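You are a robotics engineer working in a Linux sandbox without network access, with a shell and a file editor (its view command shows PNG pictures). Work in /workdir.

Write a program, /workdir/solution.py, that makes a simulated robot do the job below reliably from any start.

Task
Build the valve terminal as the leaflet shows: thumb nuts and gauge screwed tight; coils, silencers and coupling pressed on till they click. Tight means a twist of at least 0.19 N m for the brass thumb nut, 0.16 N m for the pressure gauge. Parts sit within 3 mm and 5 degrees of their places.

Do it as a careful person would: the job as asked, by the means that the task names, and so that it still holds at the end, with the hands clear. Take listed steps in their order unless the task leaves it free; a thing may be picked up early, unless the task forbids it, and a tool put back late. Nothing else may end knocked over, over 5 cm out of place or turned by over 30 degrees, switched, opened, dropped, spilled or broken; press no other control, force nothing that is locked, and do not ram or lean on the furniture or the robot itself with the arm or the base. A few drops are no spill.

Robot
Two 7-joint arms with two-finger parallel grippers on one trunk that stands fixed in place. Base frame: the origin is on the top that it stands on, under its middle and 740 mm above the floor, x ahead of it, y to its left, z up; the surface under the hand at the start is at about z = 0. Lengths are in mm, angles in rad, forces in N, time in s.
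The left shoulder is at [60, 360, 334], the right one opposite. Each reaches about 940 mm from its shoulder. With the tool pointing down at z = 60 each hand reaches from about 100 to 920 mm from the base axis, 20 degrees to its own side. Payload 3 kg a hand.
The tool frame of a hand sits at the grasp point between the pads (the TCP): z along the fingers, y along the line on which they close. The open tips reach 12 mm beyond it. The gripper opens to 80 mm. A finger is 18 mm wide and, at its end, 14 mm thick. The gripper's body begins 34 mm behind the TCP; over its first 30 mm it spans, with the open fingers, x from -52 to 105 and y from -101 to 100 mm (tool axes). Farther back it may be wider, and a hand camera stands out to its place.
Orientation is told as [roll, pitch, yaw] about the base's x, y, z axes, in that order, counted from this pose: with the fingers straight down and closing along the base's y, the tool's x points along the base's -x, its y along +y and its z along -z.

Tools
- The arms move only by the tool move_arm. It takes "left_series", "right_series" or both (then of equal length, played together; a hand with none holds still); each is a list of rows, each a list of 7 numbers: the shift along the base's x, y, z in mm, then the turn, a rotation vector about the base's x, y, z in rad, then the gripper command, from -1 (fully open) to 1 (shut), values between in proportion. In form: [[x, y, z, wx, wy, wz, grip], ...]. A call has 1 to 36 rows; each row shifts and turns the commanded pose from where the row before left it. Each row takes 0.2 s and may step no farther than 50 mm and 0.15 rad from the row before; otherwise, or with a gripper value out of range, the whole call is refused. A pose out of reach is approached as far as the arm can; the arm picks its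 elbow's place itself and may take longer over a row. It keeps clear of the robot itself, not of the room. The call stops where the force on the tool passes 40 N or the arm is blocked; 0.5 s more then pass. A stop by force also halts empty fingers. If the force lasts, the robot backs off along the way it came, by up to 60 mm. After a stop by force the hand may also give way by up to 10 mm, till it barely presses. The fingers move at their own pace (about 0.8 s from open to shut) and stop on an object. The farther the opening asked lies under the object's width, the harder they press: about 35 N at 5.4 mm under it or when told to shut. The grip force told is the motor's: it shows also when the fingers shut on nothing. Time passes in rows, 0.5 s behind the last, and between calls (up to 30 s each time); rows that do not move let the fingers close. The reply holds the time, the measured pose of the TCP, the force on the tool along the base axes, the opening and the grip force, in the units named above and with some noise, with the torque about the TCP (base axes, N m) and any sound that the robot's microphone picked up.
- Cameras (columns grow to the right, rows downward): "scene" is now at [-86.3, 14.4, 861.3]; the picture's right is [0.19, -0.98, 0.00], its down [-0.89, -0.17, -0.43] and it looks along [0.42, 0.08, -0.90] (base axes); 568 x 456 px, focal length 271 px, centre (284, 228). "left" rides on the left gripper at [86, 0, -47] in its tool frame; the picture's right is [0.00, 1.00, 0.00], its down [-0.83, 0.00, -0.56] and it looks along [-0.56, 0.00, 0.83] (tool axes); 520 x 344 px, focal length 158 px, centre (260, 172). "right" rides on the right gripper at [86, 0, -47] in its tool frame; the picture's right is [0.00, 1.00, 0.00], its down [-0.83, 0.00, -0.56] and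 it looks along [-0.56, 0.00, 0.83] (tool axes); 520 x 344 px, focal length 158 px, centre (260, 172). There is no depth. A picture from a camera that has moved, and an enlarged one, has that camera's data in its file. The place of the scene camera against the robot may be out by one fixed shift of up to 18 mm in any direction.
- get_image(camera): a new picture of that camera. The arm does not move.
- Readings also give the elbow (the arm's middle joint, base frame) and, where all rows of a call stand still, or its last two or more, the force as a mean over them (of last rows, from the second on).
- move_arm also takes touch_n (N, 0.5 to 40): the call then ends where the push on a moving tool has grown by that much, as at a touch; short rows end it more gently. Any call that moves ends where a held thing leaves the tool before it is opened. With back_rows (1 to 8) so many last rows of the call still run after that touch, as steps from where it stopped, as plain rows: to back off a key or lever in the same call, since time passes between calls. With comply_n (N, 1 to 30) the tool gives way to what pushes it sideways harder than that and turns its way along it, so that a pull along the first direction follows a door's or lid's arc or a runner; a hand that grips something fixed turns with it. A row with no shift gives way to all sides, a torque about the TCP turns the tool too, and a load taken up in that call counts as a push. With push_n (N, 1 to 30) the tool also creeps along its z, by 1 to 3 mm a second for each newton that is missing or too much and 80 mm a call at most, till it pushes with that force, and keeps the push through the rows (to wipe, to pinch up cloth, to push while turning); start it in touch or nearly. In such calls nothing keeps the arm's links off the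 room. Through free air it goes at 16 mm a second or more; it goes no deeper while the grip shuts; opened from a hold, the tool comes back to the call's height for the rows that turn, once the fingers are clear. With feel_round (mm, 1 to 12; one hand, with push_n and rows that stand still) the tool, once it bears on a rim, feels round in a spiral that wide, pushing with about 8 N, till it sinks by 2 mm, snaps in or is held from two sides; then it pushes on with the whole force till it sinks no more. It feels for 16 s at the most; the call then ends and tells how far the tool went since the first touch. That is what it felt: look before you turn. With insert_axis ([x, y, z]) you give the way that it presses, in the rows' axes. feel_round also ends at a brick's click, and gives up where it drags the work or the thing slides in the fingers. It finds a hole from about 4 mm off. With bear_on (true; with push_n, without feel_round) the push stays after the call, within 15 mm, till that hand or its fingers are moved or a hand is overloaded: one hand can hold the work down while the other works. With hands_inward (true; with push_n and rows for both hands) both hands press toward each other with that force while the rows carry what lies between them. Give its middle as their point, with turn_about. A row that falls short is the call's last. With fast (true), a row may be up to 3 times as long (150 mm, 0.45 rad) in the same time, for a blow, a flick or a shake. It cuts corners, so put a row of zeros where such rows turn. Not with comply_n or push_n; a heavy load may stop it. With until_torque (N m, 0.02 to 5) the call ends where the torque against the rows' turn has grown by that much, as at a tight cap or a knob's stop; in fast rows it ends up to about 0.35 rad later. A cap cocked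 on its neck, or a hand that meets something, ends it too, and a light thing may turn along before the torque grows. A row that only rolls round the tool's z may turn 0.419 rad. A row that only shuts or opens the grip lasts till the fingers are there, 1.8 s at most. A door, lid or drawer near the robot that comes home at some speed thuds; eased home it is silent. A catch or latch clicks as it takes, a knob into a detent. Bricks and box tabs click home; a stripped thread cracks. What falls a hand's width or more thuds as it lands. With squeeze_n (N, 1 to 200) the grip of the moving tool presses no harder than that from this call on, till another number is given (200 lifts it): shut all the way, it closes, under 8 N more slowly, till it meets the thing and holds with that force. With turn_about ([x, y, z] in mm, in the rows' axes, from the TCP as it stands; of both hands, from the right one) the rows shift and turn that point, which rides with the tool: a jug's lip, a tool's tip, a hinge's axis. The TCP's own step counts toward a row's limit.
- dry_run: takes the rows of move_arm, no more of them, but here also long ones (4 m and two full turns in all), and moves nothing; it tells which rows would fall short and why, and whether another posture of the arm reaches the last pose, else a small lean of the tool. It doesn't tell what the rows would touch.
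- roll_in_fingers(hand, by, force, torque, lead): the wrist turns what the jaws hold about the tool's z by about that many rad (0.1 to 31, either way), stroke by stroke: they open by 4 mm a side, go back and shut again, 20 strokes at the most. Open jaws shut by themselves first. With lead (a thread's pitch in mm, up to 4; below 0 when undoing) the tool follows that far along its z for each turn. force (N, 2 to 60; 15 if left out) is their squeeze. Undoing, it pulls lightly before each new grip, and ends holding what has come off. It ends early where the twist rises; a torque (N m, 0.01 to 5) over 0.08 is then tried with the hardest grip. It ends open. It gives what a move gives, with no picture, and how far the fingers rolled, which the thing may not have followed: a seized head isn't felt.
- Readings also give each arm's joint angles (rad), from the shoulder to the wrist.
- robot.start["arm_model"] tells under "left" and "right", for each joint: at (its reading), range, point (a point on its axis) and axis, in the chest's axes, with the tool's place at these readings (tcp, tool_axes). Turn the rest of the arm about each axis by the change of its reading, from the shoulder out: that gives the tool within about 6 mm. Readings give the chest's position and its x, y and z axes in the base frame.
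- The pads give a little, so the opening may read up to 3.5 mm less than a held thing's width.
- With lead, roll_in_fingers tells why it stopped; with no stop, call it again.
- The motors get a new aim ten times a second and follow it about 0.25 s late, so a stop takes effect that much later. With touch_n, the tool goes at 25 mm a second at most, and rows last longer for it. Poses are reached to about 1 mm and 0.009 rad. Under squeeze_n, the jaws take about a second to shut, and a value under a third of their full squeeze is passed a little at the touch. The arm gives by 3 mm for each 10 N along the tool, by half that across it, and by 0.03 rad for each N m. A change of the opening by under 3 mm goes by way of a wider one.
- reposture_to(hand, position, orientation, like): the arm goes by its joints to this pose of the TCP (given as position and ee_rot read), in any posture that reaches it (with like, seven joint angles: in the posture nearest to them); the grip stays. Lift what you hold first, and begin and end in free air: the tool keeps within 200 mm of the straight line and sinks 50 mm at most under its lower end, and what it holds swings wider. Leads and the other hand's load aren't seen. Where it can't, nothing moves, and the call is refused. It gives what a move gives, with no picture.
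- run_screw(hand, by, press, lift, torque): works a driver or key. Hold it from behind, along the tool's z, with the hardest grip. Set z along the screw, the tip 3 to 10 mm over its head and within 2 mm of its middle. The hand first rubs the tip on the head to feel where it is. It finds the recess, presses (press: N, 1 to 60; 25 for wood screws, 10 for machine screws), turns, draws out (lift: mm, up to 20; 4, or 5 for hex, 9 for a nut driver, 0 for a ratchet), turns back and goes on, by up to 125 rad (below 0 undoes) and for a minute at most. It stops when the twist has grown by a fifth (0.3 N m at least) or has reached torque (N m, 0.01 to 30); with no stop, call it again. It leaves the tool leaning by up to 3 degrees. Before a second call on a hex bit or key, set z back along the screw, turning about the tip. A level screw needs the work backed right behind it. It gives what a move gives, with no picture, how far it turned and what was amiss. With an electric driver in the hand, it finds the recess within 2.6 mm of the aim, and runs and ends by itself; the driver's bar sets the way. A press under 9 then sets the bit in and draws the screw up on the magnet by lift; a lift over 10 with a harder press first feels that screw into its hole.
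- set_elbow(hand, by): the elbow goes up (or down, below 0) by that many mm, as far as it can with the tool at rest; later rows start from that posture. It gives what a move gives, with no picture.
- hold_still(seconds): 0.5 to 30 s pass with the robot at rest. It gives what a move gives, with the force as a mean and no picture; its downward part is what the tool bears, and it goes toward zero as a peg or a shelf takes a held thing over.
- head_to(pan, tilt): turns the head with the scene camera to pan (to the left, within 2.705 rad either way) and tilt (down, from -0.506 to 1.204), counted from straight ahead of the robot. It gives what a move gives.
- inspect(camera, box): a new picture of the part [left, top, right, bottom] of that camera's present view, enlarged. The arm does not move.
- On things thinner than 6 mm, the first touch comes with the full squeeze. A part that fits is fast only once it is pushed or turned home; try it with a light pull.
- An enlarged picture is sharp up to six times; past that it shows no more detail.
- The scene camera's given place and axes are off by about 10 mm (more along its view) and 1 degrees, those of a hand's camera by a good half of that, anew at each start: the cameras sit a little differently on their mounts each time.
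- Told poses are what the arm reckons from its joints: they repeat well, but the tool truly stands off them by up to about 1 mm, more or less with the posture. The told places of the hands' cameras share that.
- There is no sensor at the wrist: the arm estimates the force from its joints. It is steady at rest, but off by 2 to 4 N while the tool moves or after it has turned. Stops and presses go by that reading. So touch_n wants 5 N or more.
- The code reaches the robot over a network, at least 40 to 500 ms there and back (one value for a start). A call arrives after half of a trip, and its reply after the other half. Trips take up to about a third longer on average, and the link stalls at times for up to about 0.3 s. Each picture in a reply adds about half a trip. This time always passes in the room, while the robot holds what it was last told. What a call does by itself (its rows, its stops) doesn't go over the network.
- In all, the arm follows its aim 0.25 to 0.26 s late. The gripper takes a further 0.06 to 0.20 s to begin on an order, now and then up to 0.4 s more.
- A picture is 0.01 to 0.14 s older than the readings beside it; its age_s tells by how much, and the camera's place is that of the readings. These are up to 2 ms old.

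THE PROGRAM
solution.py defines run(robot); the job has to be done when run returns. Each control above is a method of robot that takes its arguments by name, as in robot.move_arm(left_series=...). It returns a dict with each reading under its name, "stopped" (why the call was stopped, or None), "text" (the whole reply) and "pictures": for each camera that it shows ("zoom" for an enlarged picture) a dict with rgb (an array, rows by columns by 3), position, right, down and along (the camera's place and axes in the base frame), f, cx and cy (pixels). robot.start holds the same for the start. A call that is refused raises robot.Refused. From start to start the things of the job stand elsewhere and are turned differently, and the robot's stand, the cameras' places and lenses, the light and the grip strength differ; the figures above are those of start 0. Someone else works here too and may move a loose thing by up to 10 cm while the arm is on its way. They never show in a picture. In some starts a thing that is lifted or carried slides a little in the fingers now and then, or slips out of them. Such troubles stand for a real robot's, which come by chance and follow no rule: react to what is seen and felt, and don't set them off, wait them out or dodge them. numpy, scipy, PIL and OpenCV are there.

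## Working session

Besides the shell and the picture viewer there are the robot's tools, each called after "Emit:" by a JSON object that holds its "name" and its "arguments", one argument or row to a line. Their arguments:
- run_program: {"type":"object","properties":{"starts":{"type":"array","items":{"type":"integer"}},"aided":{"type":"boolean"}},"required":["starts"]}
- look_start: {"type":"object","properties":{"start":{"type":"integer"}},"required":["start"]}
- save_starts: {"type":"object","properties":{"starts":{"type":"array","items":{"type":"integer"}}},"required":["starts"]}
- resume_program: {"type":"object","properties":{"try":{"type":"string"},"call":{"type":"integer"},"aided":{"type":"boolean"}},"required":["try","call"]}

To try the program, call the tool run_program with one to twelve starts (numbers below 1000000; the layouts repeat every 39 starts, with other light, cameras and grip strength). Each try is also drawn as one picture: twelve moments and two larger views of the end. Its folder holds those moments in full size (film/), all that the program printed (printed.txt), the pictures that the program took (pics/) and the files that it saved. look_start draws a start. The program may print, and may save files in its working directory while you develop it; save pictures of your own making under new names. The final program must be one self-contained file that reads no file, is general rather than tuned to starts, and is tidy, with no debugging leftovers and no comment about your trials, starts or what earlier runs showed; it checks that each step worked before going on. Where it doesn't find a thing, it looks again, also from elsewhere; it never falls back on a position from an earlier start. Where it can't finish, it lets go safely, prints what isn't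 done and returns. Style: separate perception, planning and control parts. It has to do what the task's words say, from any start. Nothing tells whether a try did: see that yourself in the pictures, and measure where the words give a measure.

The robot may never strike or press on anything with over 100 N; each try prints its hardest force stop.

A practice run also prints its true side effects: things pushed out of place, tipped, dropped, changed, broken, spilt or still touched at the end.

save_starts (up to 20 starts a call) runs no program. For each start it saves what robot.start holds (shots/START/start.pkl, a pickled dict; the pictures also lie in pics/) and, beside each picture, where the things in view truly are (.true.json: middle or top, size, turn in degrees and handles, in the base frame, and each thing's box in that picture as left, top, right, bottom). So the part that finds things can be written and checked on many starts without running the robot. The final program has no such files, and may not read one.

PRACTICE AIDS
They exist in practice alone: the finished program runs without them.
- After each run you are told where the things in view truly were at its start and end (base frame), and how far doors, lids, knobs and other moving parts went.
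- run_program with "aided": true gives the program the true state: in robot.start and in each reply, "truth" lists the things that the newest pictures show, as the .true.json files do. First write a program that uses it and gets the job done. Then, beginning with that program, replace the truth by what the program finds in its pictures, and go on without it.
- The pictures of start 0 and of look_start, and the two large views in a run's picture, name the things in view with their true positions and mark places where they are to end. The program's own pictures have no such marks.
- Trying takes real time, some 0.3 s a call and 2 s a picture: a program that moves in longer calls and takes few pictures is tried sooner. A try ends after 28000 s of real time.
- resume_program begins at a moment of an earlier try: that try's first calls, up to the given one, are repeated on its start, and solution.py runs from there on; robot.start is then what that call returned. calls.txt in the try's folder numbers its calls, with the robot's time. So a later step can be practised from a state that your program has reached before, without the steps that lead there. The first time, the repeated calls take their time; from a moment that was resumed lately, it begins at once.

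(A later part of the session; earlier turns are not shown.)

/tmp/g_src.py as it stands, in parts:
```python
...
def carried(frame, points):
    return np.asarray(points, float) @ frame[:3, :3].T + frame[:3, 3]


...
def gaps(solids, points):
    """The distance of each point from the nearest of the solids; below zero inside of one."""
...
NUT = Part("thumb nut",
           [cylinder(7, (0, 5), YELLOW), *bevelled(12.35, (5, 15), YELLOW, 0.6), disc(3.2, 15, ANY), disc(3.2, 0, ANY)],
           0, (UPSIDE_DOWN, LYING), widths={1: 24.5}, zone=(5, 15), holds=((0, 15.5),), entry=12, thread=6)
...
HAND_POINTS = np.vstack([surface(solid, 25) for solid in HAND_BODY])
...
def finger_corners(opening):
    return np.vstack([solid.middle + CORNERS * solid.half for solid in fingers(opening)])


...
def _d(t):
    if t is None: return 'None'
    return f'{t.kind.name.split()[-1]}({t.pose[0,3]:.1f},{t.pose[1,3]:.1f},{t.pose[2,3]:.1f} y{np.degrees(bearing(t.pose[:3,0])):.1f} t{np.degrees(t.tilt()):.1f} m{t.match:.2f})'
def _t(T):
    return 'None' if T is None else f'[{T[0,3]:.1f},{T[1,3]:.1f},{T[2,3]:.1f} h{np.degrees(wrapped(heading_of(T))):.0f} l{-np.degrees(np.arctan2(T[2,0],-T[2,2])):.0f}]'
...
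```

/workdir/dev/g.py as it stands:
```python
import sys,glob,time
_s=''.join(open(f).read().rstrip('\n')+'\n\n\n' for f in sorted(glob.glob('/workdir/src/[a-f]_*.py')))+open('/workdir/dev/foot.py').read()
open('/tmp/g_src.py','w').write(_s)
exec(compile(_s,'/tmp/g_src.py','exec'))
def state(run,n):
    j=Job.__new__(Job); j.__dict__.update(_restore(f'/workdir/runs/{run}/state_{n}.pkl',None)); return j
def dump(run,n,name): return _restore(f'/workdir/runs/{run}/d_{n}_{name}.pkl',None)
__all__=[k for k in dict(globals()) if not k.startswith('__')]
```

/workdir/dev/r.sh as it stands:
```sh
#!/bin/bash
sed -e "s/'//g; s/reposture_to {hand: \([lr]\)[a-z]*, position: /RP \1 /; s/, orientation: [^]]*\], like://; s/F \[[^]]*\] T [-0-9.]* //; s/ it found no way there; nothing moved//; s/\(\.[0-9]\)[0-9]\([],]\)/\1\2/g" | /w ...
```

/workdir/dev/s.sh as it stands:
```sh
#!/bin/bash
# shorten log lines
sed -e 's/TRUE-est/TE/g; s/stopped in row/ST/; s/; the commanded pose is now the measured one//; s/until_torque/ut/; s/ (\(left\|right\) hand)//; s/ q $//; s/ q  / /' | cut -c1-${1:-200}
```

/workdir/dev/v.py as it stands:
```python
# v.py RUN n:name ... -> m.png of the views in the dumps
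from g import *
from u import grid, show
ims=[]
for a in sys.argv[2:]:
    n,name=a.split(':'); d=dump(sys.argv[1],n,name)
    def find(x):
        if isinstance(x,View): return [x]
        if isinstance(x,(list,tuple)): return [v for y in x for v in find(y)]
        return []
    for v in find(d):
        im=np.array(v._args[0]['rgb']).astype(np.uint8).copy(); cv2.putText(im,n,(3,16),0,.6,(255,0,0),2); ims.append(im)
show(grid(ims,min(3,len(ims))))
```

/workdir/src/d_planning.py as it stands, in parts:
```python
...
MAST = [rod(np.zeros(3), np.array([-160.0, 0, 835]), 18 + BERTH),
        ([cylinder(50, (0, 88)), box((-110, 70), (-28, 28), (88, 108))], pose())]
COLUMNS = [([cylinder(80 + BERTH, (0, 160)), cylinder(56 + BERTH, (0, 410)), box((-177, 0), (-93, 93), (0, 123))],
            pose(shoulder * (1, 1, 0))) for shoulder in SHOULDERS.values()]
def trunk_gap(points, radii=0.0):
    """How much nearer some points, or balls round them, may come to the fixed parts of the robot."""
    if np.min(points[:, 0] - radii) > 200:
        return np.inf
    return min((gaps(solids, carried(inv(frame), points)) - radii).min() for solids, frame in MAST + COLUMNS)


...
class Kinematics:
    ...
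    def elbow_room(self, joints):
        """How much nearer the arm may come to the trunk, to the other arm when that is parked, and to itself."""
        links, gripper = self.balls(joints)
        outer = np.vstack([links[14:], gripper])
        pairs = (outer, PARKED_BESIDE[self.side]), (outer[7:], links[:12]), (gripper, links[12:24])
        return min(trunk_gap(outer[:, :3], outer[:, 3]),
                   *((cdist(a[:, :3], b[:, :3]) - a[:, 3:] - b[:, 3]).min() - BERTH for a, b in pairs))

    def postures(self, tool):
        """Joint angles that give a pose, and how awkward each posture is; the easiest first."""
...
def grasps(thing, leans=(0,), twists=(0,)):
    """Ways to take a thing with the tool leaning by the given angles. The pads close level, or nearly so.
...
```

```bash
cd /workdir; sed -n '94,125p;415,475p' runs/028_start40/out.txt | grep -v "inspect\|dry ok\|reposture" | dev/r.sh 220 | head -70
```

```text
  #80 t123  {right: 1} [236.3, 100.1, 124.1] [-0.003, 0.0, 0.105] o 80.1
take_stock: plate(286.9,193.1,10.0 y-174.9 t0.1 m0.89) valve(234.1,100.9,-0.0 y-57.0 t0.0 m0.94) cpu1.2
plan: seal plate of 1: right cost 20.6 valve(234.1,100.9,-0.0 y-57.0 t0.0 m0.94) [234.1,100.9,22.0 h123 l0] w24 o29.0 c11.0 cpu1.5
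  #83 t130  {right: 15} [234.4, 100.6, 123.7] [-0.005, 0.003, 2.152] o 28.6 q [0.9, 0.2, 0.3, 2.4, -0.2, 0.5, -0.8]
  #84 t131  {right: 3} [233.9, 100.5, 70.9] [-0.003, 0.004, 2.147] o 28.6
fit[fetch]: valve(234.1,100.9,-0.0 y-57.0 t0.0 m0.94) -> valve(234.4,100.8,-0.0 y-57.2 t0.0 m0.86)  TE [-0.4 -0.8  0.5] y-147.0 t0
fit[fetch]: valve(234.4,100.8,-0.0 y-57.2 t0.0 m0.86) -> valve(234.2,100.9,-0.1 y-57.1 t0.0 m0.93)  TE [-0.1 -0.9  0.6] y-147.0 t0
  #86 t132  {right: 1} [234.2, 100.4, 70.8] [-0.005, 0.004, 2.147] o 28.6
  #87 t135  {right: 13, touch_n: 8} [235.0, 100.4, 40.2] [-0.007, 0.004, 2.147] o 28.6 q [1.0, 0.4, 0.2, 2.4, -0.3, 0.3, -0.7] ST 11: the force on the tool changed by as much as was asked; the commanded pose now lies on 
trying again: the right arm was stopped: ST 11: the force on the tool changed by as much as was asked; the commanded pose now lies on the rows line, as far along as the tool got
  #88 t137  {right: 5} [234.4, 100.2, 114.2] [-0.005, 0.004, 2.147] o 28.6
plan: seal plate of 1: right cost 22.3 valve(234.1,100.9,-0.0 y-57.0 t0.0 m0.94) [234.1,100.9,22.0 h-57 l0] w24 o29.0 c11.0 cpu1.1
  #90 t144  {right: 23} [233.3, 101.0, 124.1] [0.005, -0.002, -0.991] o 28.6 q [0.2, 0.4, 1.0, 2.4, -0.6, 0.6, -3.6]
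take_stock: plate(286.8,192.9,10.0 y-175.2 t0.1 m0.93) coupling(180.3,-23.7,-0.0 y-173.5 t0.0 m0.85) valve(234.0,101.0,-0.0 y-57.2 t0.0 m0.92) cpu1.2
plan: seal plate of 1: right cost 22.3 valve(234.0,101.0,-0.0 y-57.2 t0.0 m0.92) [234.0,101.0,22.0 h-57 l0] w24 o29.0 c10.9 cpu1.2
  #92 t148  {right: 3} [233.4, 101.4, 70.7] [0.003, 0.0, -0.995] o 28.6
fit[fetch]: valve(234.0,101.0,-0.0 y-57.2 t0.0 m0.92) -> valve(234.0,101.4,-0.0 y-57.2 t0.0 m0.85)  TE [-0.  -1.4  0.5] y-147.0 t0
fit[fetch]: valve(234.0,101.4,-0.0 y-57.2 t0.0 m0.85) -> valve(234.1,101.1,-0.0 y-57.2 t0.0 m0.93)  TE [-0.1 -1.1  0.5] y-147.0 t0
  #94 t149  {right: 1} [233.5, 101.2, 70.9] [0.003, 0.0, -0.995] o 28.6
  #95 t152  {right: 13, touch_n: 8} [233.8, 101.6, 22.1] [0.005, 0.0, -0.997] o 28.6 q [0.4, 0.7, 0.7, 2.3, -1.0, 0.5, -3.4]
  #96 t153  {right: 1} [233.7, 101.6, 22.1] [0.005, 0.0, -0.997] o 23.8
  #97 t156  {right: 5} [233.3, 102.5, 124.0] [0.004, 0.0, -0.995] o 23.8
fit_load: valve(-0.2,0.0,21.2 y-180.0 t179.9 m1.00) -> valve(-0.0,0.4,22.5 y-179.6 t179.3 m0.80) TE [-0.2  0.   0.5] y-90.0 t0 
  #317 t471  {right: 3, touch_n: 8} [466.2, -3.9, 27.3] [0.002, -0.018, 0.012] o 23.8
  #318 t472  {right: 6, push_n: 6} [466.0, -3.6, 22.5] [0.002, -0.014, 0.014] o 23.8
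  #319 t474  {right: 1} [465.9, -3.7, 22.5] [0.002, -0.017, 0.012] o 39.8
  #320 t476  {right: 5} [465.6, -3.6, 112.8] [0.002, -0.017, 0.012] o 39.8
plan: solenoid valve of 2: right cost 6.3 valve(409.6,173.3,-0.0 y-140.0 t0.0 m0.78) [409.6,173.3,22.0 h104 l0] w56 o88.88631797162714 c0.0 cpu9.0
  #322 t489  {right: 14} [410.0, 173.0, 122.6] [0.0, 0.002, 1.822] o 79.8 q [0.5, 0.6, 0.5, 1.9, -0.4, 0.8, -0.6]
take_stock: block(509.8,205.3,-0.0 y116.5 t0.0 m0.94) valve(410.6,174.0,-0.0 y-140.5 t0.0 m0.78) cpu1.5
plan: solenoid valve of 1: right cost 6.3 valve(410.6,174.0,-0.0 y-140.5 t0.0 m0.78) [410.6,174.0,22.0 h104 l0] w56 o88.88631797162714 c0.0 cpu6.2
  #324 t498  {right: 3} [410.4, 173.4, 69.8] [0.002, 0.0, 1.808] o 79.8
fit[fetch]: valve(410.6,174.0,-0.0 y-140.5 t0.0 m0.78) -> valve(410.7,174.3,-0.0 y-140.5 t0.0 m0.92)  TE [-0.7 -0.3  0.5] y129.0 t0
fit[fetch]: valve(410.7,174.3,-0.0 y-140.5 t0.0 m0.92) -> valve(410.6,174.2,-0.0 y-140.5 t0.0 m0.86)  TE [-0.6 -0.2  0.5] y129.0 t0
  #326 t499  {right: 1} [410.6, 173.2, 70.1] [0.002, 0.0, 1.8] o 79.8
  #327 t502  {right: 13, touch_n: 8} [410.9, 174.4, 21.2] [0.002, 0.0, 1.8] o 79.8 q [0.6, 0.8, 0.4, 1.8, -0.5, 0.6, -0.5]
  #328 t503  {right: 1, touch_n: 8} [411.0, 174.3, 21.4] [0.002, 0.0, 1.8] o 79.8
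  #329 t505  {right: 1} [411.0, 174.4, 21.4] [0.0, 0.0, 1.8] o 60.5
trying again: the fingers closed to 60.5 mm instead of 56 mm
  #330 t506  {right: 1} [411.0, 174.4, 21.4] [0.0, 0.0, 1.8] o 68.6
  #331 t508  {right: 7} [410.5, 173.9, 113.0] [0.0, 0.0, 1.8] o 68.6
  #333 t510  {right: 2} [410.4, 153.7, 148.7] [0.0, -0.002, 1.569] o 79.5
take_stock: block(510.0,206.6,-0.1 y116.4 t0.0 m0.97) coil(406.3,373.2,-0.0 y-155.8 t0.0 m0.90) valve(411.7,174.8,-0.0 y-140.4 t0.1 m0.79) coil(449.1,54.2,0.0 y-142.0 t0.0 m0.96) cpu3.5
plan: solenoid valve of 2: right cost 7.6 valve(411.7,174.8,-0.0 y-140.4 t0.1 m0.79) [411.7,174.8,22.0 h-76 l0] w56 o88.88631797162714 c0.0 cpu7.4
  #339 t527  {right: 21} [412.2, 174.7, 123.9] [0.0, 0.007, -1.339] o 79.5 q [1.4, 0.6, -0.5, 1.9, 0.4, 0.8, 2.1]
take_stock: block(509.8,205.9,-0.1 y117.6 t0.1 m0.89) valve(411.7,174.6,-0.0 y-140.3 t0.1 m0.85) cpu1.6
plan: solenoid valve of 1: right cost 7.5 valve(411.7,174.6,-0.0 y-140.3 t0.1 m0.85) [411.7,174.6,22.0 h-76 l0] w56 o88.88631797162714 c0.0 cpu5.9
  #341 t536  {right: 3} [412.2, 174.3, 70.8] [0.0, 0.005, -1.337] o 79.5
fit[fetch]: valve(411.7,174.6,-0.0 y-140.3 t0.1 m0.85) -> valve(411.6,174.7,-0.1 y-140.3 t0.1 m0.89)  TE [-0.6 -0.7  0.6] y129.0 t0
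fit[fetch]: valve(411.6,174.7,-0.1 y-140.3 t0.1 m0.89) -> valve(411.6,174.6,-0.1 y-140.3 t0.1 m0.89)  TE [-0.6 -0.6  0.6] y129.0 t0
  #343 t537  {right: 1} [412.1, 174.2, 71.1] [0.0, 0.005, -1.337] o 79.5
  #344 t541  {right: 13, touch_n: 8} [412.0, 174.3, 21.7] [0.0, 0.005, -1.337] o 79.5 q [1.5, 0.8, -0.5, 1.8, 0.6, 0.7, 1.9]
  #345 t542  {right: 1, touch_n: 8} [412.1, 174.2, 21.8] [0.0, 0.005, -1.328] o 79.5
  #346 t544  {right: 1} [412.1, 174.2, 21.8] [0.002, 0.005, -1.328] o 60.5
trying again: the fingers closed to 60.5 mm instead of 56 mm
  #347 t545  {right: 1} [412.1, 174.3, 21.8] [0.002, 0.005, -1.328] o 68.6
  #348 t547  {right: 7} [411.9, 174.3, 113.3] [0.002, 0.005, -1.328] o 68.6
  #350 t549  {right: 6} [394.8, 183.8, 149.7] [0.0, 0.0, -0.524] o 79.5
take_stock: valve(466.1,-2.8,0.0 y0.7 t0.0 m0.80) coil(449.1,53.8,-0.0 y-135.5 t0.0 m0.87) coil(406.3,372.1,-0.0 y-160.0 t0.0 m0.93) block(509.9,206.3,-0.1 y117.3 t0.1 m0.98) valve(412.4,175.1,-0.0 y-140.5 t0.0 m0.80) cp
plan: solenoid valve of 2: left cost 7.8 valve(412.4,175.1,-0.0 y-140.5 t0.0 m0.80) [412.4,175.1,22.0 h104 l0] w56 o88.88631797162714 c0.0 cpu7.2
```

```bash
cd /workdir; for f in runs/028*/out.txt; do awk -v f=$f '/^plan:/{p=$0} /^fit\[fetch\]/{q=p} /\{(right|left): 1\}/{ if (q ~ / o[0-9]+\.[0-9]{4}/ && last ~ /touch_n/) {split(q,a,"["); n=split($0,b," o "); print substr(f,10,7), NR, substr(q,1,75), a[2], "->", substr(b[2],1,5); q=""} } /^  #/{last=$0}' $f; done | sed 's/\(o[0-9]*\.[0-9]\)[0-9]*/\1/' | cut -c1-170 | grep -v "w56"; echo; sed -n '/def grasps/,/def visit/p' src/d_planning.py; sed -n '215,275p' runs/028_start39/out.txt | grep "^plan\|^trying" | cut -c1-150
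```

```text
start39 667 plan: solenoid valve of 1: right cost 27.2 valve(420.5,136.9,-0.1 y-127.0 t 420.5,136.9,29.9 h27 l0] w24 o45.3 c6.0 cpu4.4 -> 23.4 
start42 109 plan: seal plate of 1: left cost 18.7 bar(499.1,35.5,-0.0 y82.7 t0.0 m0.97) 498.9,33.8,16.2 h-123 l-34] w16 o44.4 c0.3 cpu1.6 -> 15.4 

def grasps(thing, leans=(0,), twists=(0,)):
    """Ways to take a thing with the tool leaning by the given angles. The pads close level, or nearly so.

    With a twist they close askew to the thing's sides, and turn it square to themselves.
    """
    part, upright = thing.kind, thing.tilt() < 0.3
    if part.period:
        ways = [(bearing(thing.pose[:3, axis]), width) for axis, width in part.widths.items()
                if abs(thing.pose[2, axis]) < 0.5]
    elif abs(thing.pose[2, 2]) > 0.99:
        ways, twists = [(way + twists[0] / 2, part.widths[1]) for way in np.arange(12) * PI / 12], (0,)
    else:
        ways = [(bearing(thing.pose[:3, 2]) + PI / 2, part.widths[1])]
    core = carried(thing.pose, (0, 0, np.mean(part.zone)))
    floor = max(thing.points()[:, 2].min(), 0)
    top = carried(thing.pose, [(0, 0, z) for z in part.zone])[:, 2].max() + (8 if part.period and not upright else 0)
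    rolls = (0,) if upright or part.period else (0, 0.2, -0.2)
    for (way, width), side, lean, roll in itertools.product(ways, (-1, 1), leans, rolls):
        tool = moved(tool_pose(core, way + side * PI / 2, lean), turn=roll * thing.pose[:3, 2])
        if upright and lean == 0:
            tools = [(1.2 * rank, moved(tool, carried(thing.pose, (0, 0, hold)) - core) @ pose((along, 0, 0)))
                     for rank, (along, hold) in enumerate(part.holds)]
        else:
            tool = moved(tool, -(3 if lean < 0.8 else 6) * tool[:3, 2])
            tip = carried(tool, finger_corners(width + 10))[:, 2].min()
            least = max(floor + 1.2 - tip, 2.5 - carried(tool, HAND_POINTS)[:, 2].min(), 0)
            tools = [(max(tip + lift + 7 - top, 0) + (lift - least) / 3, raised(tool, lift))
                     for lift in (least, least + 6) if tip + lift < top - 2.5 - (lift - least)]
        for (cost, tool), twist in itertools.product(tools, twists):
            if gaps(HAND_BODY, carried(inv(tool), thing.points())).min() > 3:
                cost += 30 * abs(lean) / np.ptp(part.zone) + 20 * abs(roll) + 10 * abs(twist)
                span = (width + 18 * abs(np.sin(twist))) / np.cos(twist)
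                yield Grasp(moved(tool, turn=(0, 0, twist)), span, width, as_held(thing, tool), cost)


def visit(room, tool, width, plays):
plan: seal plate of 4: left cost 5.1 plate(280.2,303.8,10.0 y-172.8 t0.0 m0.90) [280.2,303.8,19.5 h-83 l0] w56 o74.0 c0.0 cpu0.8
plan: seal plate of 1: left cost 5.2 plate(279.2,302.9,10.0 y-172.8 t0.0 m0.86) [279.2,302.9,19.5 h97 l0] w56 o74.0 c0.0 
plan: seal plate of 3: right cost 12.0 plate(273.2,363.0,10.0 y174.4 t0.0 m0.95) [273.2,363.0,19.5 h84 l0] w56 o74.0 c0.1 cpu1.8
plan: seal plate of 1: right cost 10.5 plate(273.7,361.7,9.9 y174.0 t0.0 m0.92) [273.7,361.7,19.4 h84 l0] w56 o74.0 c0.1 
```

```bash
cd /workdir; sed -n '283,420p' runs/028_start56/out.txt | grep -v "inspect\|dry ok\|reposture" | dev/r.sh 220 | head -40
```

```text
  #218 t324  {left: 1} [195.6, 349.6, 131.2] [-0.011, 0.998, -0.178] o 74.0
take_stock: block(189.6,351.0,-0.0 y79.9 t0.1 m1.00) 
plan: blanking block of 1: left cost 22.7 block(189.6,351.0,-0.0 y79.9 t0.1 m1.00) [194.1,350.2,23.8 h-10 l-50] w56 o74.0 c5.0 cpu2.6
  #220 t329  {left: 4} [194.4, 350.7, 51.9] [-0.007, 0.944, -0.178] o 74.0
fit[fetch]: block(189.6,351.0,-0.0 y79.9 t0.1 m1.00) -> block(189.7,351.0,-0.0 y79.9 t0.1 m1.00)  TE [ 1.3 -0.   0. ] y170.0 t0
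fit[fetch]: block(189.7,351.0,-0.0 y79.9 t0.1 m1.00) -> block(189.6,351.0,-0.0 y79.9 t0.1 m1.00)  TE [ 1.3 -0.   0. ] y170.0 t0
  #222 t330  {left: 1} [194.5, 350.7, 51.6] [-0.007, 0.941, -0.178] o 74.0
  #223 t333  {left: 7, touch_n: 8} [194.4, 350.4, 23.9] [0.002, 0.879, -0.173] o 74.0
  #224 t334  {left: 1} [194.5, 350.4, 23.9] [0.002, 0.878, -0.173] o 55.8
  #225 t336  {left: 5} [194.1, 350.2, 127.5] [-0.011, 0.995, -0.183] o 45.7
  #227 t337  {left: 11} [193.8, 350.2, 127.4] [-0.0, 0.999, -0.183] o 0.0 q [0.1, -0.1, 0.0, 2.9, -0.0, 1.3, -0.0] ST 1: the held thing left the tool
trying again: the left arm was stopped: ST 1: the held thing left the tool
  #228 t338  {left: 1} [193.7, 350.2, 127.3] [-0.0, 0.999, -0.183] o 7.9
  #229 t339  {left: 1} [193.7, 350.2, 127.3] [-0.0, 0.999, -0.183] o 7.9
  #239 t362  {right: 1} [366.5, 250.8, 220.0] [-0.003, -0.004, 2.6] o 79.9
take_stock: coil(381.5,221.8,-0.0 y177.7 t0.0 m0.94) coil(156.9,141.8,0.0 y89.5 t0.0 m0.74) block(143.1,314.0,12.0 y67.6 t90.0 m1.00) coil(385.2,402.0,-0.0 y104.3 t0.0 m0.60) cpu1.7
plan: blanking block of 1: None cpu0.6
drag: None 
  #243 t367  {right: 4} [255.7, 135.5, 219.7] [-0.007, -0.002, 2.092] o 79.9
take_stock: block(142.6,314.6,12.0 y68.0 t90.0 m0.90) coil(384.6,402.2,-0.0 y95.4 t0.0 m0.68) coil(156.3,142.4,-0.0 y151.2 t0.0 m0.67) coil(381.0,222.4,-0.0 y76.5 t0.0 m0.63) cpu1.0
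plan: blanking block of 1: None 
drag: None 
  #247 t371  {right: 4} [328.3, 210.4, 219.6] [-0.002, 0.0, 2.618] o 79.9
take_stock: block(143.4,314.3,12.0 y65.6 t90.0 m1.00) coil(385.3,401.9,-0.0 y109.3 t0.0 m0.71) coil(156.8,141.9,-0.0 y138.9 t0.0 m0.70) coil(381.4,221.9,-0.0 y78.1 t0.0 m0.96) cpu0.9
plan: blanking block of 1: None 
drag: None 
  #255 head_to 0 1.2
  #256 get_image scene
take_stock: block(145.3,315.6,12.0 y66.8 t90.0 m0.75) coil(379.5,220.1,-0.0 y71.5 t0.0 m0.66) nut(449.1,-299.8,-0.0 y144.6 t0.0 m0.96) nut(146.9,-154.0,0.0 y133.5 t0.0 m0.94) silencer(503.5,-304.4,-0.0 y56.8 t0.0 m0.91) 
plan: blanking block of 1: None cpu0.7
drag: None 
  #264 t402  {right: 28} [200.8, -714.6, 219.9] [0.002, 0.002, 1.571] o 79.9 q [-1.4, -0.3, 0.2, 2.7, 0.1, 0.7, -2.8]
take_stock: silencer(303.3,-343.2,-0.0 y50.4 t0.0 m0.93) bar(296.2,-492.7,-0.0 y-166.6 t0.0 m0.83) cpu1.9
plan: blanking block of 1: None cpu0.7
drag: None 
  #272 t417  {right: 1} [369.8, 356.0, 218.9] [0.007, 0.0, 2.623] o 79.9
take_stock: block(143.7,314.1,11.9 y67.4 t90.0 m0.93) coil(385.7,402.2,-0.0 y85.1 t0.0 m0.68) cpu3.1
plan: blanking block of 1: None cpu0.7
drag: None 
  #279 t429  {right: 1} [474.4, -584.9, 150.7] [-0.002, -0.002, 0.005] o 79.9
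```

```bash
cd /workdir; sed -n '150,170p;372,430p' runs/028_start55/out.txt | grep -v "inspect\|dry ok\|reposture" | dev/r.sh 200 | head -46; echo; awk '/^== put_on 10/{p=1} p' runs/028_start82/out.txt | grep -v "inspect\|dry ok\|reposture" | dev/r.sh 200 | head -16
```

```text
  #119 t200  {right: 4} [304.6, -28.7, 114.1] [0.005, -0.007, 1.569] o 64.4
fit_seated: plate(303.7,-28.3,28.0 y0.0 t0.0 m1.00) -> plate(303.7,-28.1,27.6 y-0.0 t0.2 m1.00) TE [1.3 0.3 0. ] y-90.0 t0 
== put_on 2 seal plate call 120 t200
plan: seal plate of 2: right cost 8.1 plate(230.4,270.2,10.0 y175.6 t0.0 m0.93) [230.4,270.2,19.5 h100 l0] w56 o80.39291592510425 c0.8 cpu4.9
  #122 t209  {right: 8} [230.4, 270.7, 113.3] [0.005, 0.0, 1.7] o 80.1
take_stock: plate(221.8,314.5,10.0 y176.3 t0.0 m0.93) plate(230.6,270.3,9.9 y175.7 t0.0 m0.94) cpu1.0
plan: seal plate of 1: right cost 8.1 plate(230.6,270.3,9.9 y175.7 t0.0 m0.94) [230.6,270.3,19.4 h100 l0] w56 o80.39291592510425 c0.8 cpu1.9
  #124 t214  {right: 4} [231.0, 270.2, 33.3] [0.005, -0.004, 1.7] o 80.1
fit[fetch]: plate(230.6,270.3,9.9 y175.7 t0.0 m0.94) -> plate(230.3,270.6,9.9 y175.7 t0.1 m0.97)  TE [1.7 0.4 0.1] y-94.0 t0
fit[fetch]: plate(230.3,270.6,9.9 y175.7 t0.1 m0.97) -> plate(230.5,270.5,9.8 y175.7 t0.1 m0.94)  TE [1.6 0.5 0.2] y-94.0 t0
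  #126 t216  {right: 1} [231.1, 270.1, 33.8] [0.004, -0.004, 1.7] o 80.1
  #127 t217  {right: 4, touch_n: 8} [230.9, 270.6, 19.4] [0.004, -0.004, 1.7] o 80.1
  #128 t219  {right: 1} [231.0, 270.6, 19.6] [0.004, -0.005, 1.7] o 58.8
trying again: the fingers closed to 58.8 mm instead of 56 mm
  #129 t221  {right: 1} [231.0, 270.5, 19.5] [0.004, -0.005, 1.7] o 66.6
  #130 t223  {right: 7} [231.2, 270.0, 113.9] [0.004, -0.005, 1.7] o 66.6
fit_seated: plate(305.0,-73.6,28.0 y-0.1 t0.0 m1.00) -> plate(304.7,-74.2,27.5 y-0.1 t0.2 m0.99) TE [0.  1.6 0. ] y90.0 t0 
== put_on 3 seal plate call 283 t518
plan: seal plate of 1: left cost 29.9 plate(223.1,314.7,9.7 y175.9 t0.2 m0.98) [222.9,312.6,25.7 h-68 l-45] w56 o88.88631797162714 c0.0 cpu3.2
  #285 t526  {left: 12} [222.7, 312.2, 119.8] [-0.047, 0.956, -1.197] o 80.1 q [0.2, -0.1, 0.5, 2.9, -0.4, 1.2, -0.2]
take_stock: plate(222.9,315.8,9.8 y175.9 t0.2 m0.98) cpu0.6
plan: seal plate of 1: left cost 29.9 plate(222.9,315.8,9.8 y175.9 t0.2 m0.98) [222.7,313.7,25.7 h-68 l-45] w56 o88.88631797162714 c0.0 cpu2.8
  #287 t531  {left: 5} [222.4, 313.1, 36.6] [-0.002, 0.845, -1.1] o 80.1
fit[fetch]: plate(222.9,315.8,9.8 y175.9 t0.2 m0.98) -> plate(222.9,315.9,9.7 y176.0 t0.2 m0.85)  TE [ 0.1 -0.9  0.3] y-94.0 t0
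fit[fetch]: plate(222.9,315.9,9.7 y176.0 t0.2 m0.85) -> plate(222.9,315.8,9.7 y176.0 t0.2 m0.98)  TE [ 0.1 -0.8  0.3] y-94.0 t0
  #289 t533  {left: 1} [223.4, 313.2, 36.3] [-0.002, 0.841, -1.192] o 80.1
  #290 t534  {left: 3, touch_n: 8} [223.0, 313.1, 25.5] [-0.007, 0.785, -1.196] o 80.1
  #291 t536  {left: 1, touch_n: 8} [223.0, 313.0, 25.5] [0.005, 0.782, -1.188] o 80.1
  #292 t537  {left: 1, touch_n: 8} [223.0, 313.9, 25.3] [0.004, 0.7, -1.188] o 80.1
  #293 t539  {left: 1} [223.1, 313.7, 25.3] [0.005, 0.7, -1.188] o 0.0
trying again: the fingers closed to 0.0 mm instead of 56 mm
  #294 t540  {left: 1} [223.1, 313.7, 25.3] [0.005, 0.7, -1.188] o 8.1
  #295 t542  {left: 7} [222.9, 313.2, 117.1] [0.004, 0.778, -1.1] o 8.1
  #297 t549  {left: 25} [423.0, 313.2, 219.5] [-0.002, 0.0, 3.1] o 79.5 q [0.5, -0.4, -0.4, 2.8, -0.2, 0.7, -2.9]
take_stock: coil(41.2,215.0,-0.0 y15.4 t0.0 m0.83) valve(324.8,165.4,-0.0 y-141.7 t0.0 m0.88) plate(249.4,283.3,10.0 y121.0 t0.0 m0.71) cpu2.5
plan: seal plate of 2: left cost 24.9 plate(249.4,283.3,10.0 y121.0 t0.0 m0.71) [249.4,283.3,23.2 h121 l0] w24 o42.0 c9.7 cpu5.8
  #305 t571  {left: 1} [250.0, 284.1, 115.6] [-0.009, 0.063, 2.114] o 41.7
take_stock: plate(248.6,282.0,10.0 y115.8 t0.0 m0.72) 
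plan: seal plate of 1: left cost 16.6 plate(248.6,282.0,10.0 y115.8 t0.0 m0.72) [248.6,282.0,23.2 h26 l0] w56 o74.0 c9.7 cpu0.8
  #311 t582  {left: 1} [248.8, 281.8, 114.9] [-0.002, 0.0, 0.4] o 73.6
  #312 t584  {left: 4} [248.7, 281.8, 34.2] [0.004, 0.002, 0.454] o 73.6
fit[fetch]: plate(248.6,282.0,10.0 y115.8 t0.0 m0.72) -> plate(248.5,282.6,10.0 y105.5 t0.0 m0.43)  TE [-1.5  1.4 -3. ] y-153.0 t19
fit[fetch]: plate(248.5,282.6,10.0 y105.5 t0.0 m0.43) -> plate(248.5,282.6,10.0 y105.5 t0.0 m0.43)  TE [-1.5  1.4 -3. ] y-153.0 t19
  #314 t586  {left: 2} [248.7, 282.6, 33.7] [0.004, 0.003, 0.269] o 73.6
  #315 t588  {left: 3, touch_n: 8} [248.8, 282.4, 23.4] [0.004, 0.003, 0.271] o 73.6
  #316 t590  {left: 1} [248.8, 282.5, 23.4] [0.004, 0.003, 0.271] o 0.0

== put_on 10 thumb nut call 366 t615
plan: thumb nut of 1: None cpu2.1
drag: None 
plan: thumb nut of 1: right cost 26.2 coupling(155.8,-273.2,-0.0 y131.6 t0.0 m0.88) [157.1,-268.4,26.3 h75 l-56] w17 o35.0 c9.5 cpu7.2
  #368 t631  {right: 26} [156.1, -268.7, 131.8] [-0.003, 1.033, 1.305] o 34.7 q [1.2, -0.1, -0.2, 2.9, -0.2, 1.3, -0.1]
take_stock: nut(41.6,-241.1,0.0 y114.9 t0.0 m0.95) silencer(272.7,-338.2,-0.0 y62.4 t0.0 m0.78) coupling(154.5,-272.0,-0.0 y130.0 t0.0 m1.00) cpu0.6
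plan: thumb nut of 1: right cost 24.1 coupling(154.5,-272.0,-0.0 y130.0 t0.0 m1.00) [155.8,-267.2,26.3 h75 l-56] w17 o35.0 c7.8 cpu7.1
  #370 t641  {right: 3} [155.5, -267.2, 59.6] [-0.005, 0.982, 1.307] o 34.7
fit[fetch]: coupling(154.5,-272.0,-0.0 y130.0 t0.0 m1.00) -> coupling(154.3,-272.8,-0.0 y129.5 t0.0 m1.00)  
fit[fetch]: coupling(154.3,-272.8,-0.0 y129.5 t0.0 m1.00) -> coupling(154.3,-272.6,-0.0 y131.7 t0.0 m0.96)  
  #372 t642  {right: 1} [155.4, -267.4, 59.3] [0.0, 0.978, 1.311] o 34.7
  #373 t645  {right: 9, touch_n: 8} [155.5, -268.2, 25.8] [0.0, 0.979, 1.311] o 34.7 q [1.3, 0.4, -0.2, 2.9, -0.2, 0.9, -0.1]
  #374 t646  {right: 1} [155.6, -268.2, 25.9] [0.0, 0.977, 1.311] o 16.0
  #375 t648  {right: 5} [155.2, -268.4, 127.0] [0.007, 1.037, 1.318] o 16.0
  #377 t652  {right: 12} [419.9, -491.4, 127.5] [0.003, 0.979, 0.005] o 16.0 q [0.5, 0.6, -0.8, 2.1, 0.1, 1.6, -0.4]
  #378 t653  {right: 3} [420.8, -490.3, 42.1] [0.0, 0.979, 0.005] o 16.0
```

```bash
cd /workdir/dev; cat t50.py; cat t59.py; awk '/^== put_on 10/{p=1} p' ../runs/028_start82/out.txt | grep "^plan\|^trying" | cut -c1-150 | head -12;  grep -n "^==" ../runs/028_start56/out.txt | tail -1
```

```text
from g import *
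import collections
def why(run,n):
    J=state(run,n); P=J.planner; P.reach={}; step=J.agenda[0][1]
    print('==',run,step.part.name,list(P.arms))
    for t in [t for t in J.bench.loose if t.kind is step.part]:
        print(_d(t),'near:',[_d(o) for o in J.bench.things() if o is not t and distance(t.points(),[o])<110])
        room=P.room(without=t).near(t.middle,320)
        for g in grasps(t,(0,)+P.LEANS):
            o=g.width+5; body=carried(g.tool,HAND_POINTS)
            d=[int(norm(body[body[:,2]<420,:2]-p[0],axis=1).min()) for p in PILLARS]
            gap=room.gap(HAND_BODY+fingers(o),g.tool)
            if min(d[:2])<75 or d[2]<36: continue
            print('  ',_t(g.tool),g.width,f'gap {gap:.0f}',d,{s:(len(k.postures(g.tool)[0]),int(P.attainable(s,g.tool))) for s,k in P.arms.items()})
import sys
for a in sys.argv[1:]: why(*a.split('/'))
"coverage of picks near the robot"
from g import *
import sys
J=state('025_start58',308); P=J.planner; P.arms={s:Kinematics(s) for s in SIDES}
rng=np.random.default_rng(0); room=Room([]); t0=time.time()
def ok(kind,x,y,tw):
    yaw=rng.uniform(0,2*PI); n=0
    for lev,tws in enumerate(((0,),(.2,-.2),(.4,-.4))[:3 if kind.period else 1]):
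      for tw in tws:
        t=Thing(kind,pose((x,y,0),(0,0,yaw+tw)))
        for g in grasps(t,(0,)+P.LEANS):
            if visit(room,g.tool,g.width,(5,)).cost<np.inf and any(P.attainable(s,g.tool) for s in SIDES): return '.12'[lev]
    return 'X'
for kind in (BLOCK,NUT):
    print(kind.name)
    for x in range(220,-50,-20):
        row=''
        for y in range(0,560,20):
            m=30 if kind.period else 15
            if norm((x-60,y-360))<100+m or norm((x,y))<70+m or (x<85 and abs(y-360)<100+m): row+=' '
            else: row+=ok(kind,x,y,0)
        print(f'{x:4d}',row,flush=True)
print(time.time()-t0)
plan: thumb nut of 1: None cpu2.1
plan: thumb nut of 1: right cost 26.2 coupling(155.8,-273.2,-0.0 y131.6 t0.0 m0.88) [157.1,-268.4,26.3 h75 l-56] w17 o35.0 c9.5 cpu7.2
plan: thumb nut of 1: right cost 24.1 coupling(154.5,-272.0,-0.0 y130.0 t0.0 m1.00) [155.8,-267.2,26.3 h75 l-56] w17 o35.0 c7.8 cpu7.1
plan: thumb nut of 1: None cpu2.0
plan: thumb nut of 1: None cpu1.7
plan: thumb nut of 1: None cpu2.2
plan: thumb nut of 1: None cpu1.9
plan: thumb nut of 1: None cpu2.1
plan: thumb nut of 1: None cpu1.9
plan: thumb nut of 1: None cpu2.0
plan: thumb nut of 1: None cpu2.3
plan: thumb nut of 1: None cpu1.7
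274:== put_on 6 blanking block call 209 t302
```

```bash
cd /workdir/dev; cat > t65.py <<'E'
from g import *
J=state('028_start82',366); P=J.planner; P.reach={}
t=[t for t in J.bench.loose if t.kind is NUT][0]; print(_d(t), list(P.arms))
rows=[]
for g in grasps(t,(0,)+P.LEANS):
    tips=carried(g.tool,finger_corners(g.width+5)); body=carried(g.tool,HAND_POINTS)
    each=[round(float(gaps(s,carried(inv(f),np.vstack([body,tips]))).min())) for s,f in MAST+COLUMNS]
    rows.append((trunk_gap(np.vstack([body,tips])),trunk_gap(tips),each,g))
rows.sort(key=lambda r:-r[0])
for a,b,e,g in rows[:10]:
    print(f'{a:.0f} {b:.0f}',e,_t(g.tool),{s:(len(k.postures(g.tool)[0]),round(max([k.elbow_room(q) for q in k.postures(g.tool)[0]],default=-99))) for s,k in P.arms.items()})
E
export OMP_NUM_THREADS=1; python t65.py; python v.py 028_start82 369:stock
```

```text
nut(42.2,-242.5,0.0 y115.3 t0.0 m0.98) ['right', 'left']
-2 -2 [40, 0, -2, 251] [43.6,-237.5,25.2 h75 l-60] {'right': (70, -3), 'left': (10, -3)}
-3 -2 [43, 8, -3, 258] [43.5,-237.7,20.6 h75 l-56] {'right': (69, -3), 'left': (34, -3)}
-6 3 [44, 58, -6, 339] [41.8,-241.0,16.1 h-75 l30] {'right': (30, -22), 'left': (218, -6)}
-7 2 [56, 58, -7, 333] [42.2,-241.0,16.1 h-90 l30] {'right': (32, -7), 'left': (184, -7)}
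-8 -8 [63, 42, -8, 275] [44.8,-238.0,25.2 h60 l-60] {'right': (71, -11), 'left': (97, -11)}
-8 -8 [65, 44, -8, 281] [44.7,-238.2,20.6 h60 l-56] {'right': (71, -11), 'left': (99, -11)}
-10 -5 [79, 72, -10, 337] [42.6,-241.0,16.1 h-105 l30] {'right': (36, -10), 'left': (205, -10)}
-10 4 [-2, 15, -10, 264] [42.2,-237.9,15.8 h90 l-50] {'right': (70, -10), 'left': (0, -99)}
-11 -10 [90, 81, -11, 351] [43.0,-241.2,16.1 h-120 l30] {'right': (45, -11), 'left': (229, -11)}
-12 5 [-12, 0, 1, 252] [42.2,-237.5,20.6 h90 l-56] {'right': (70, -7), 'left': (0, -99)}
```

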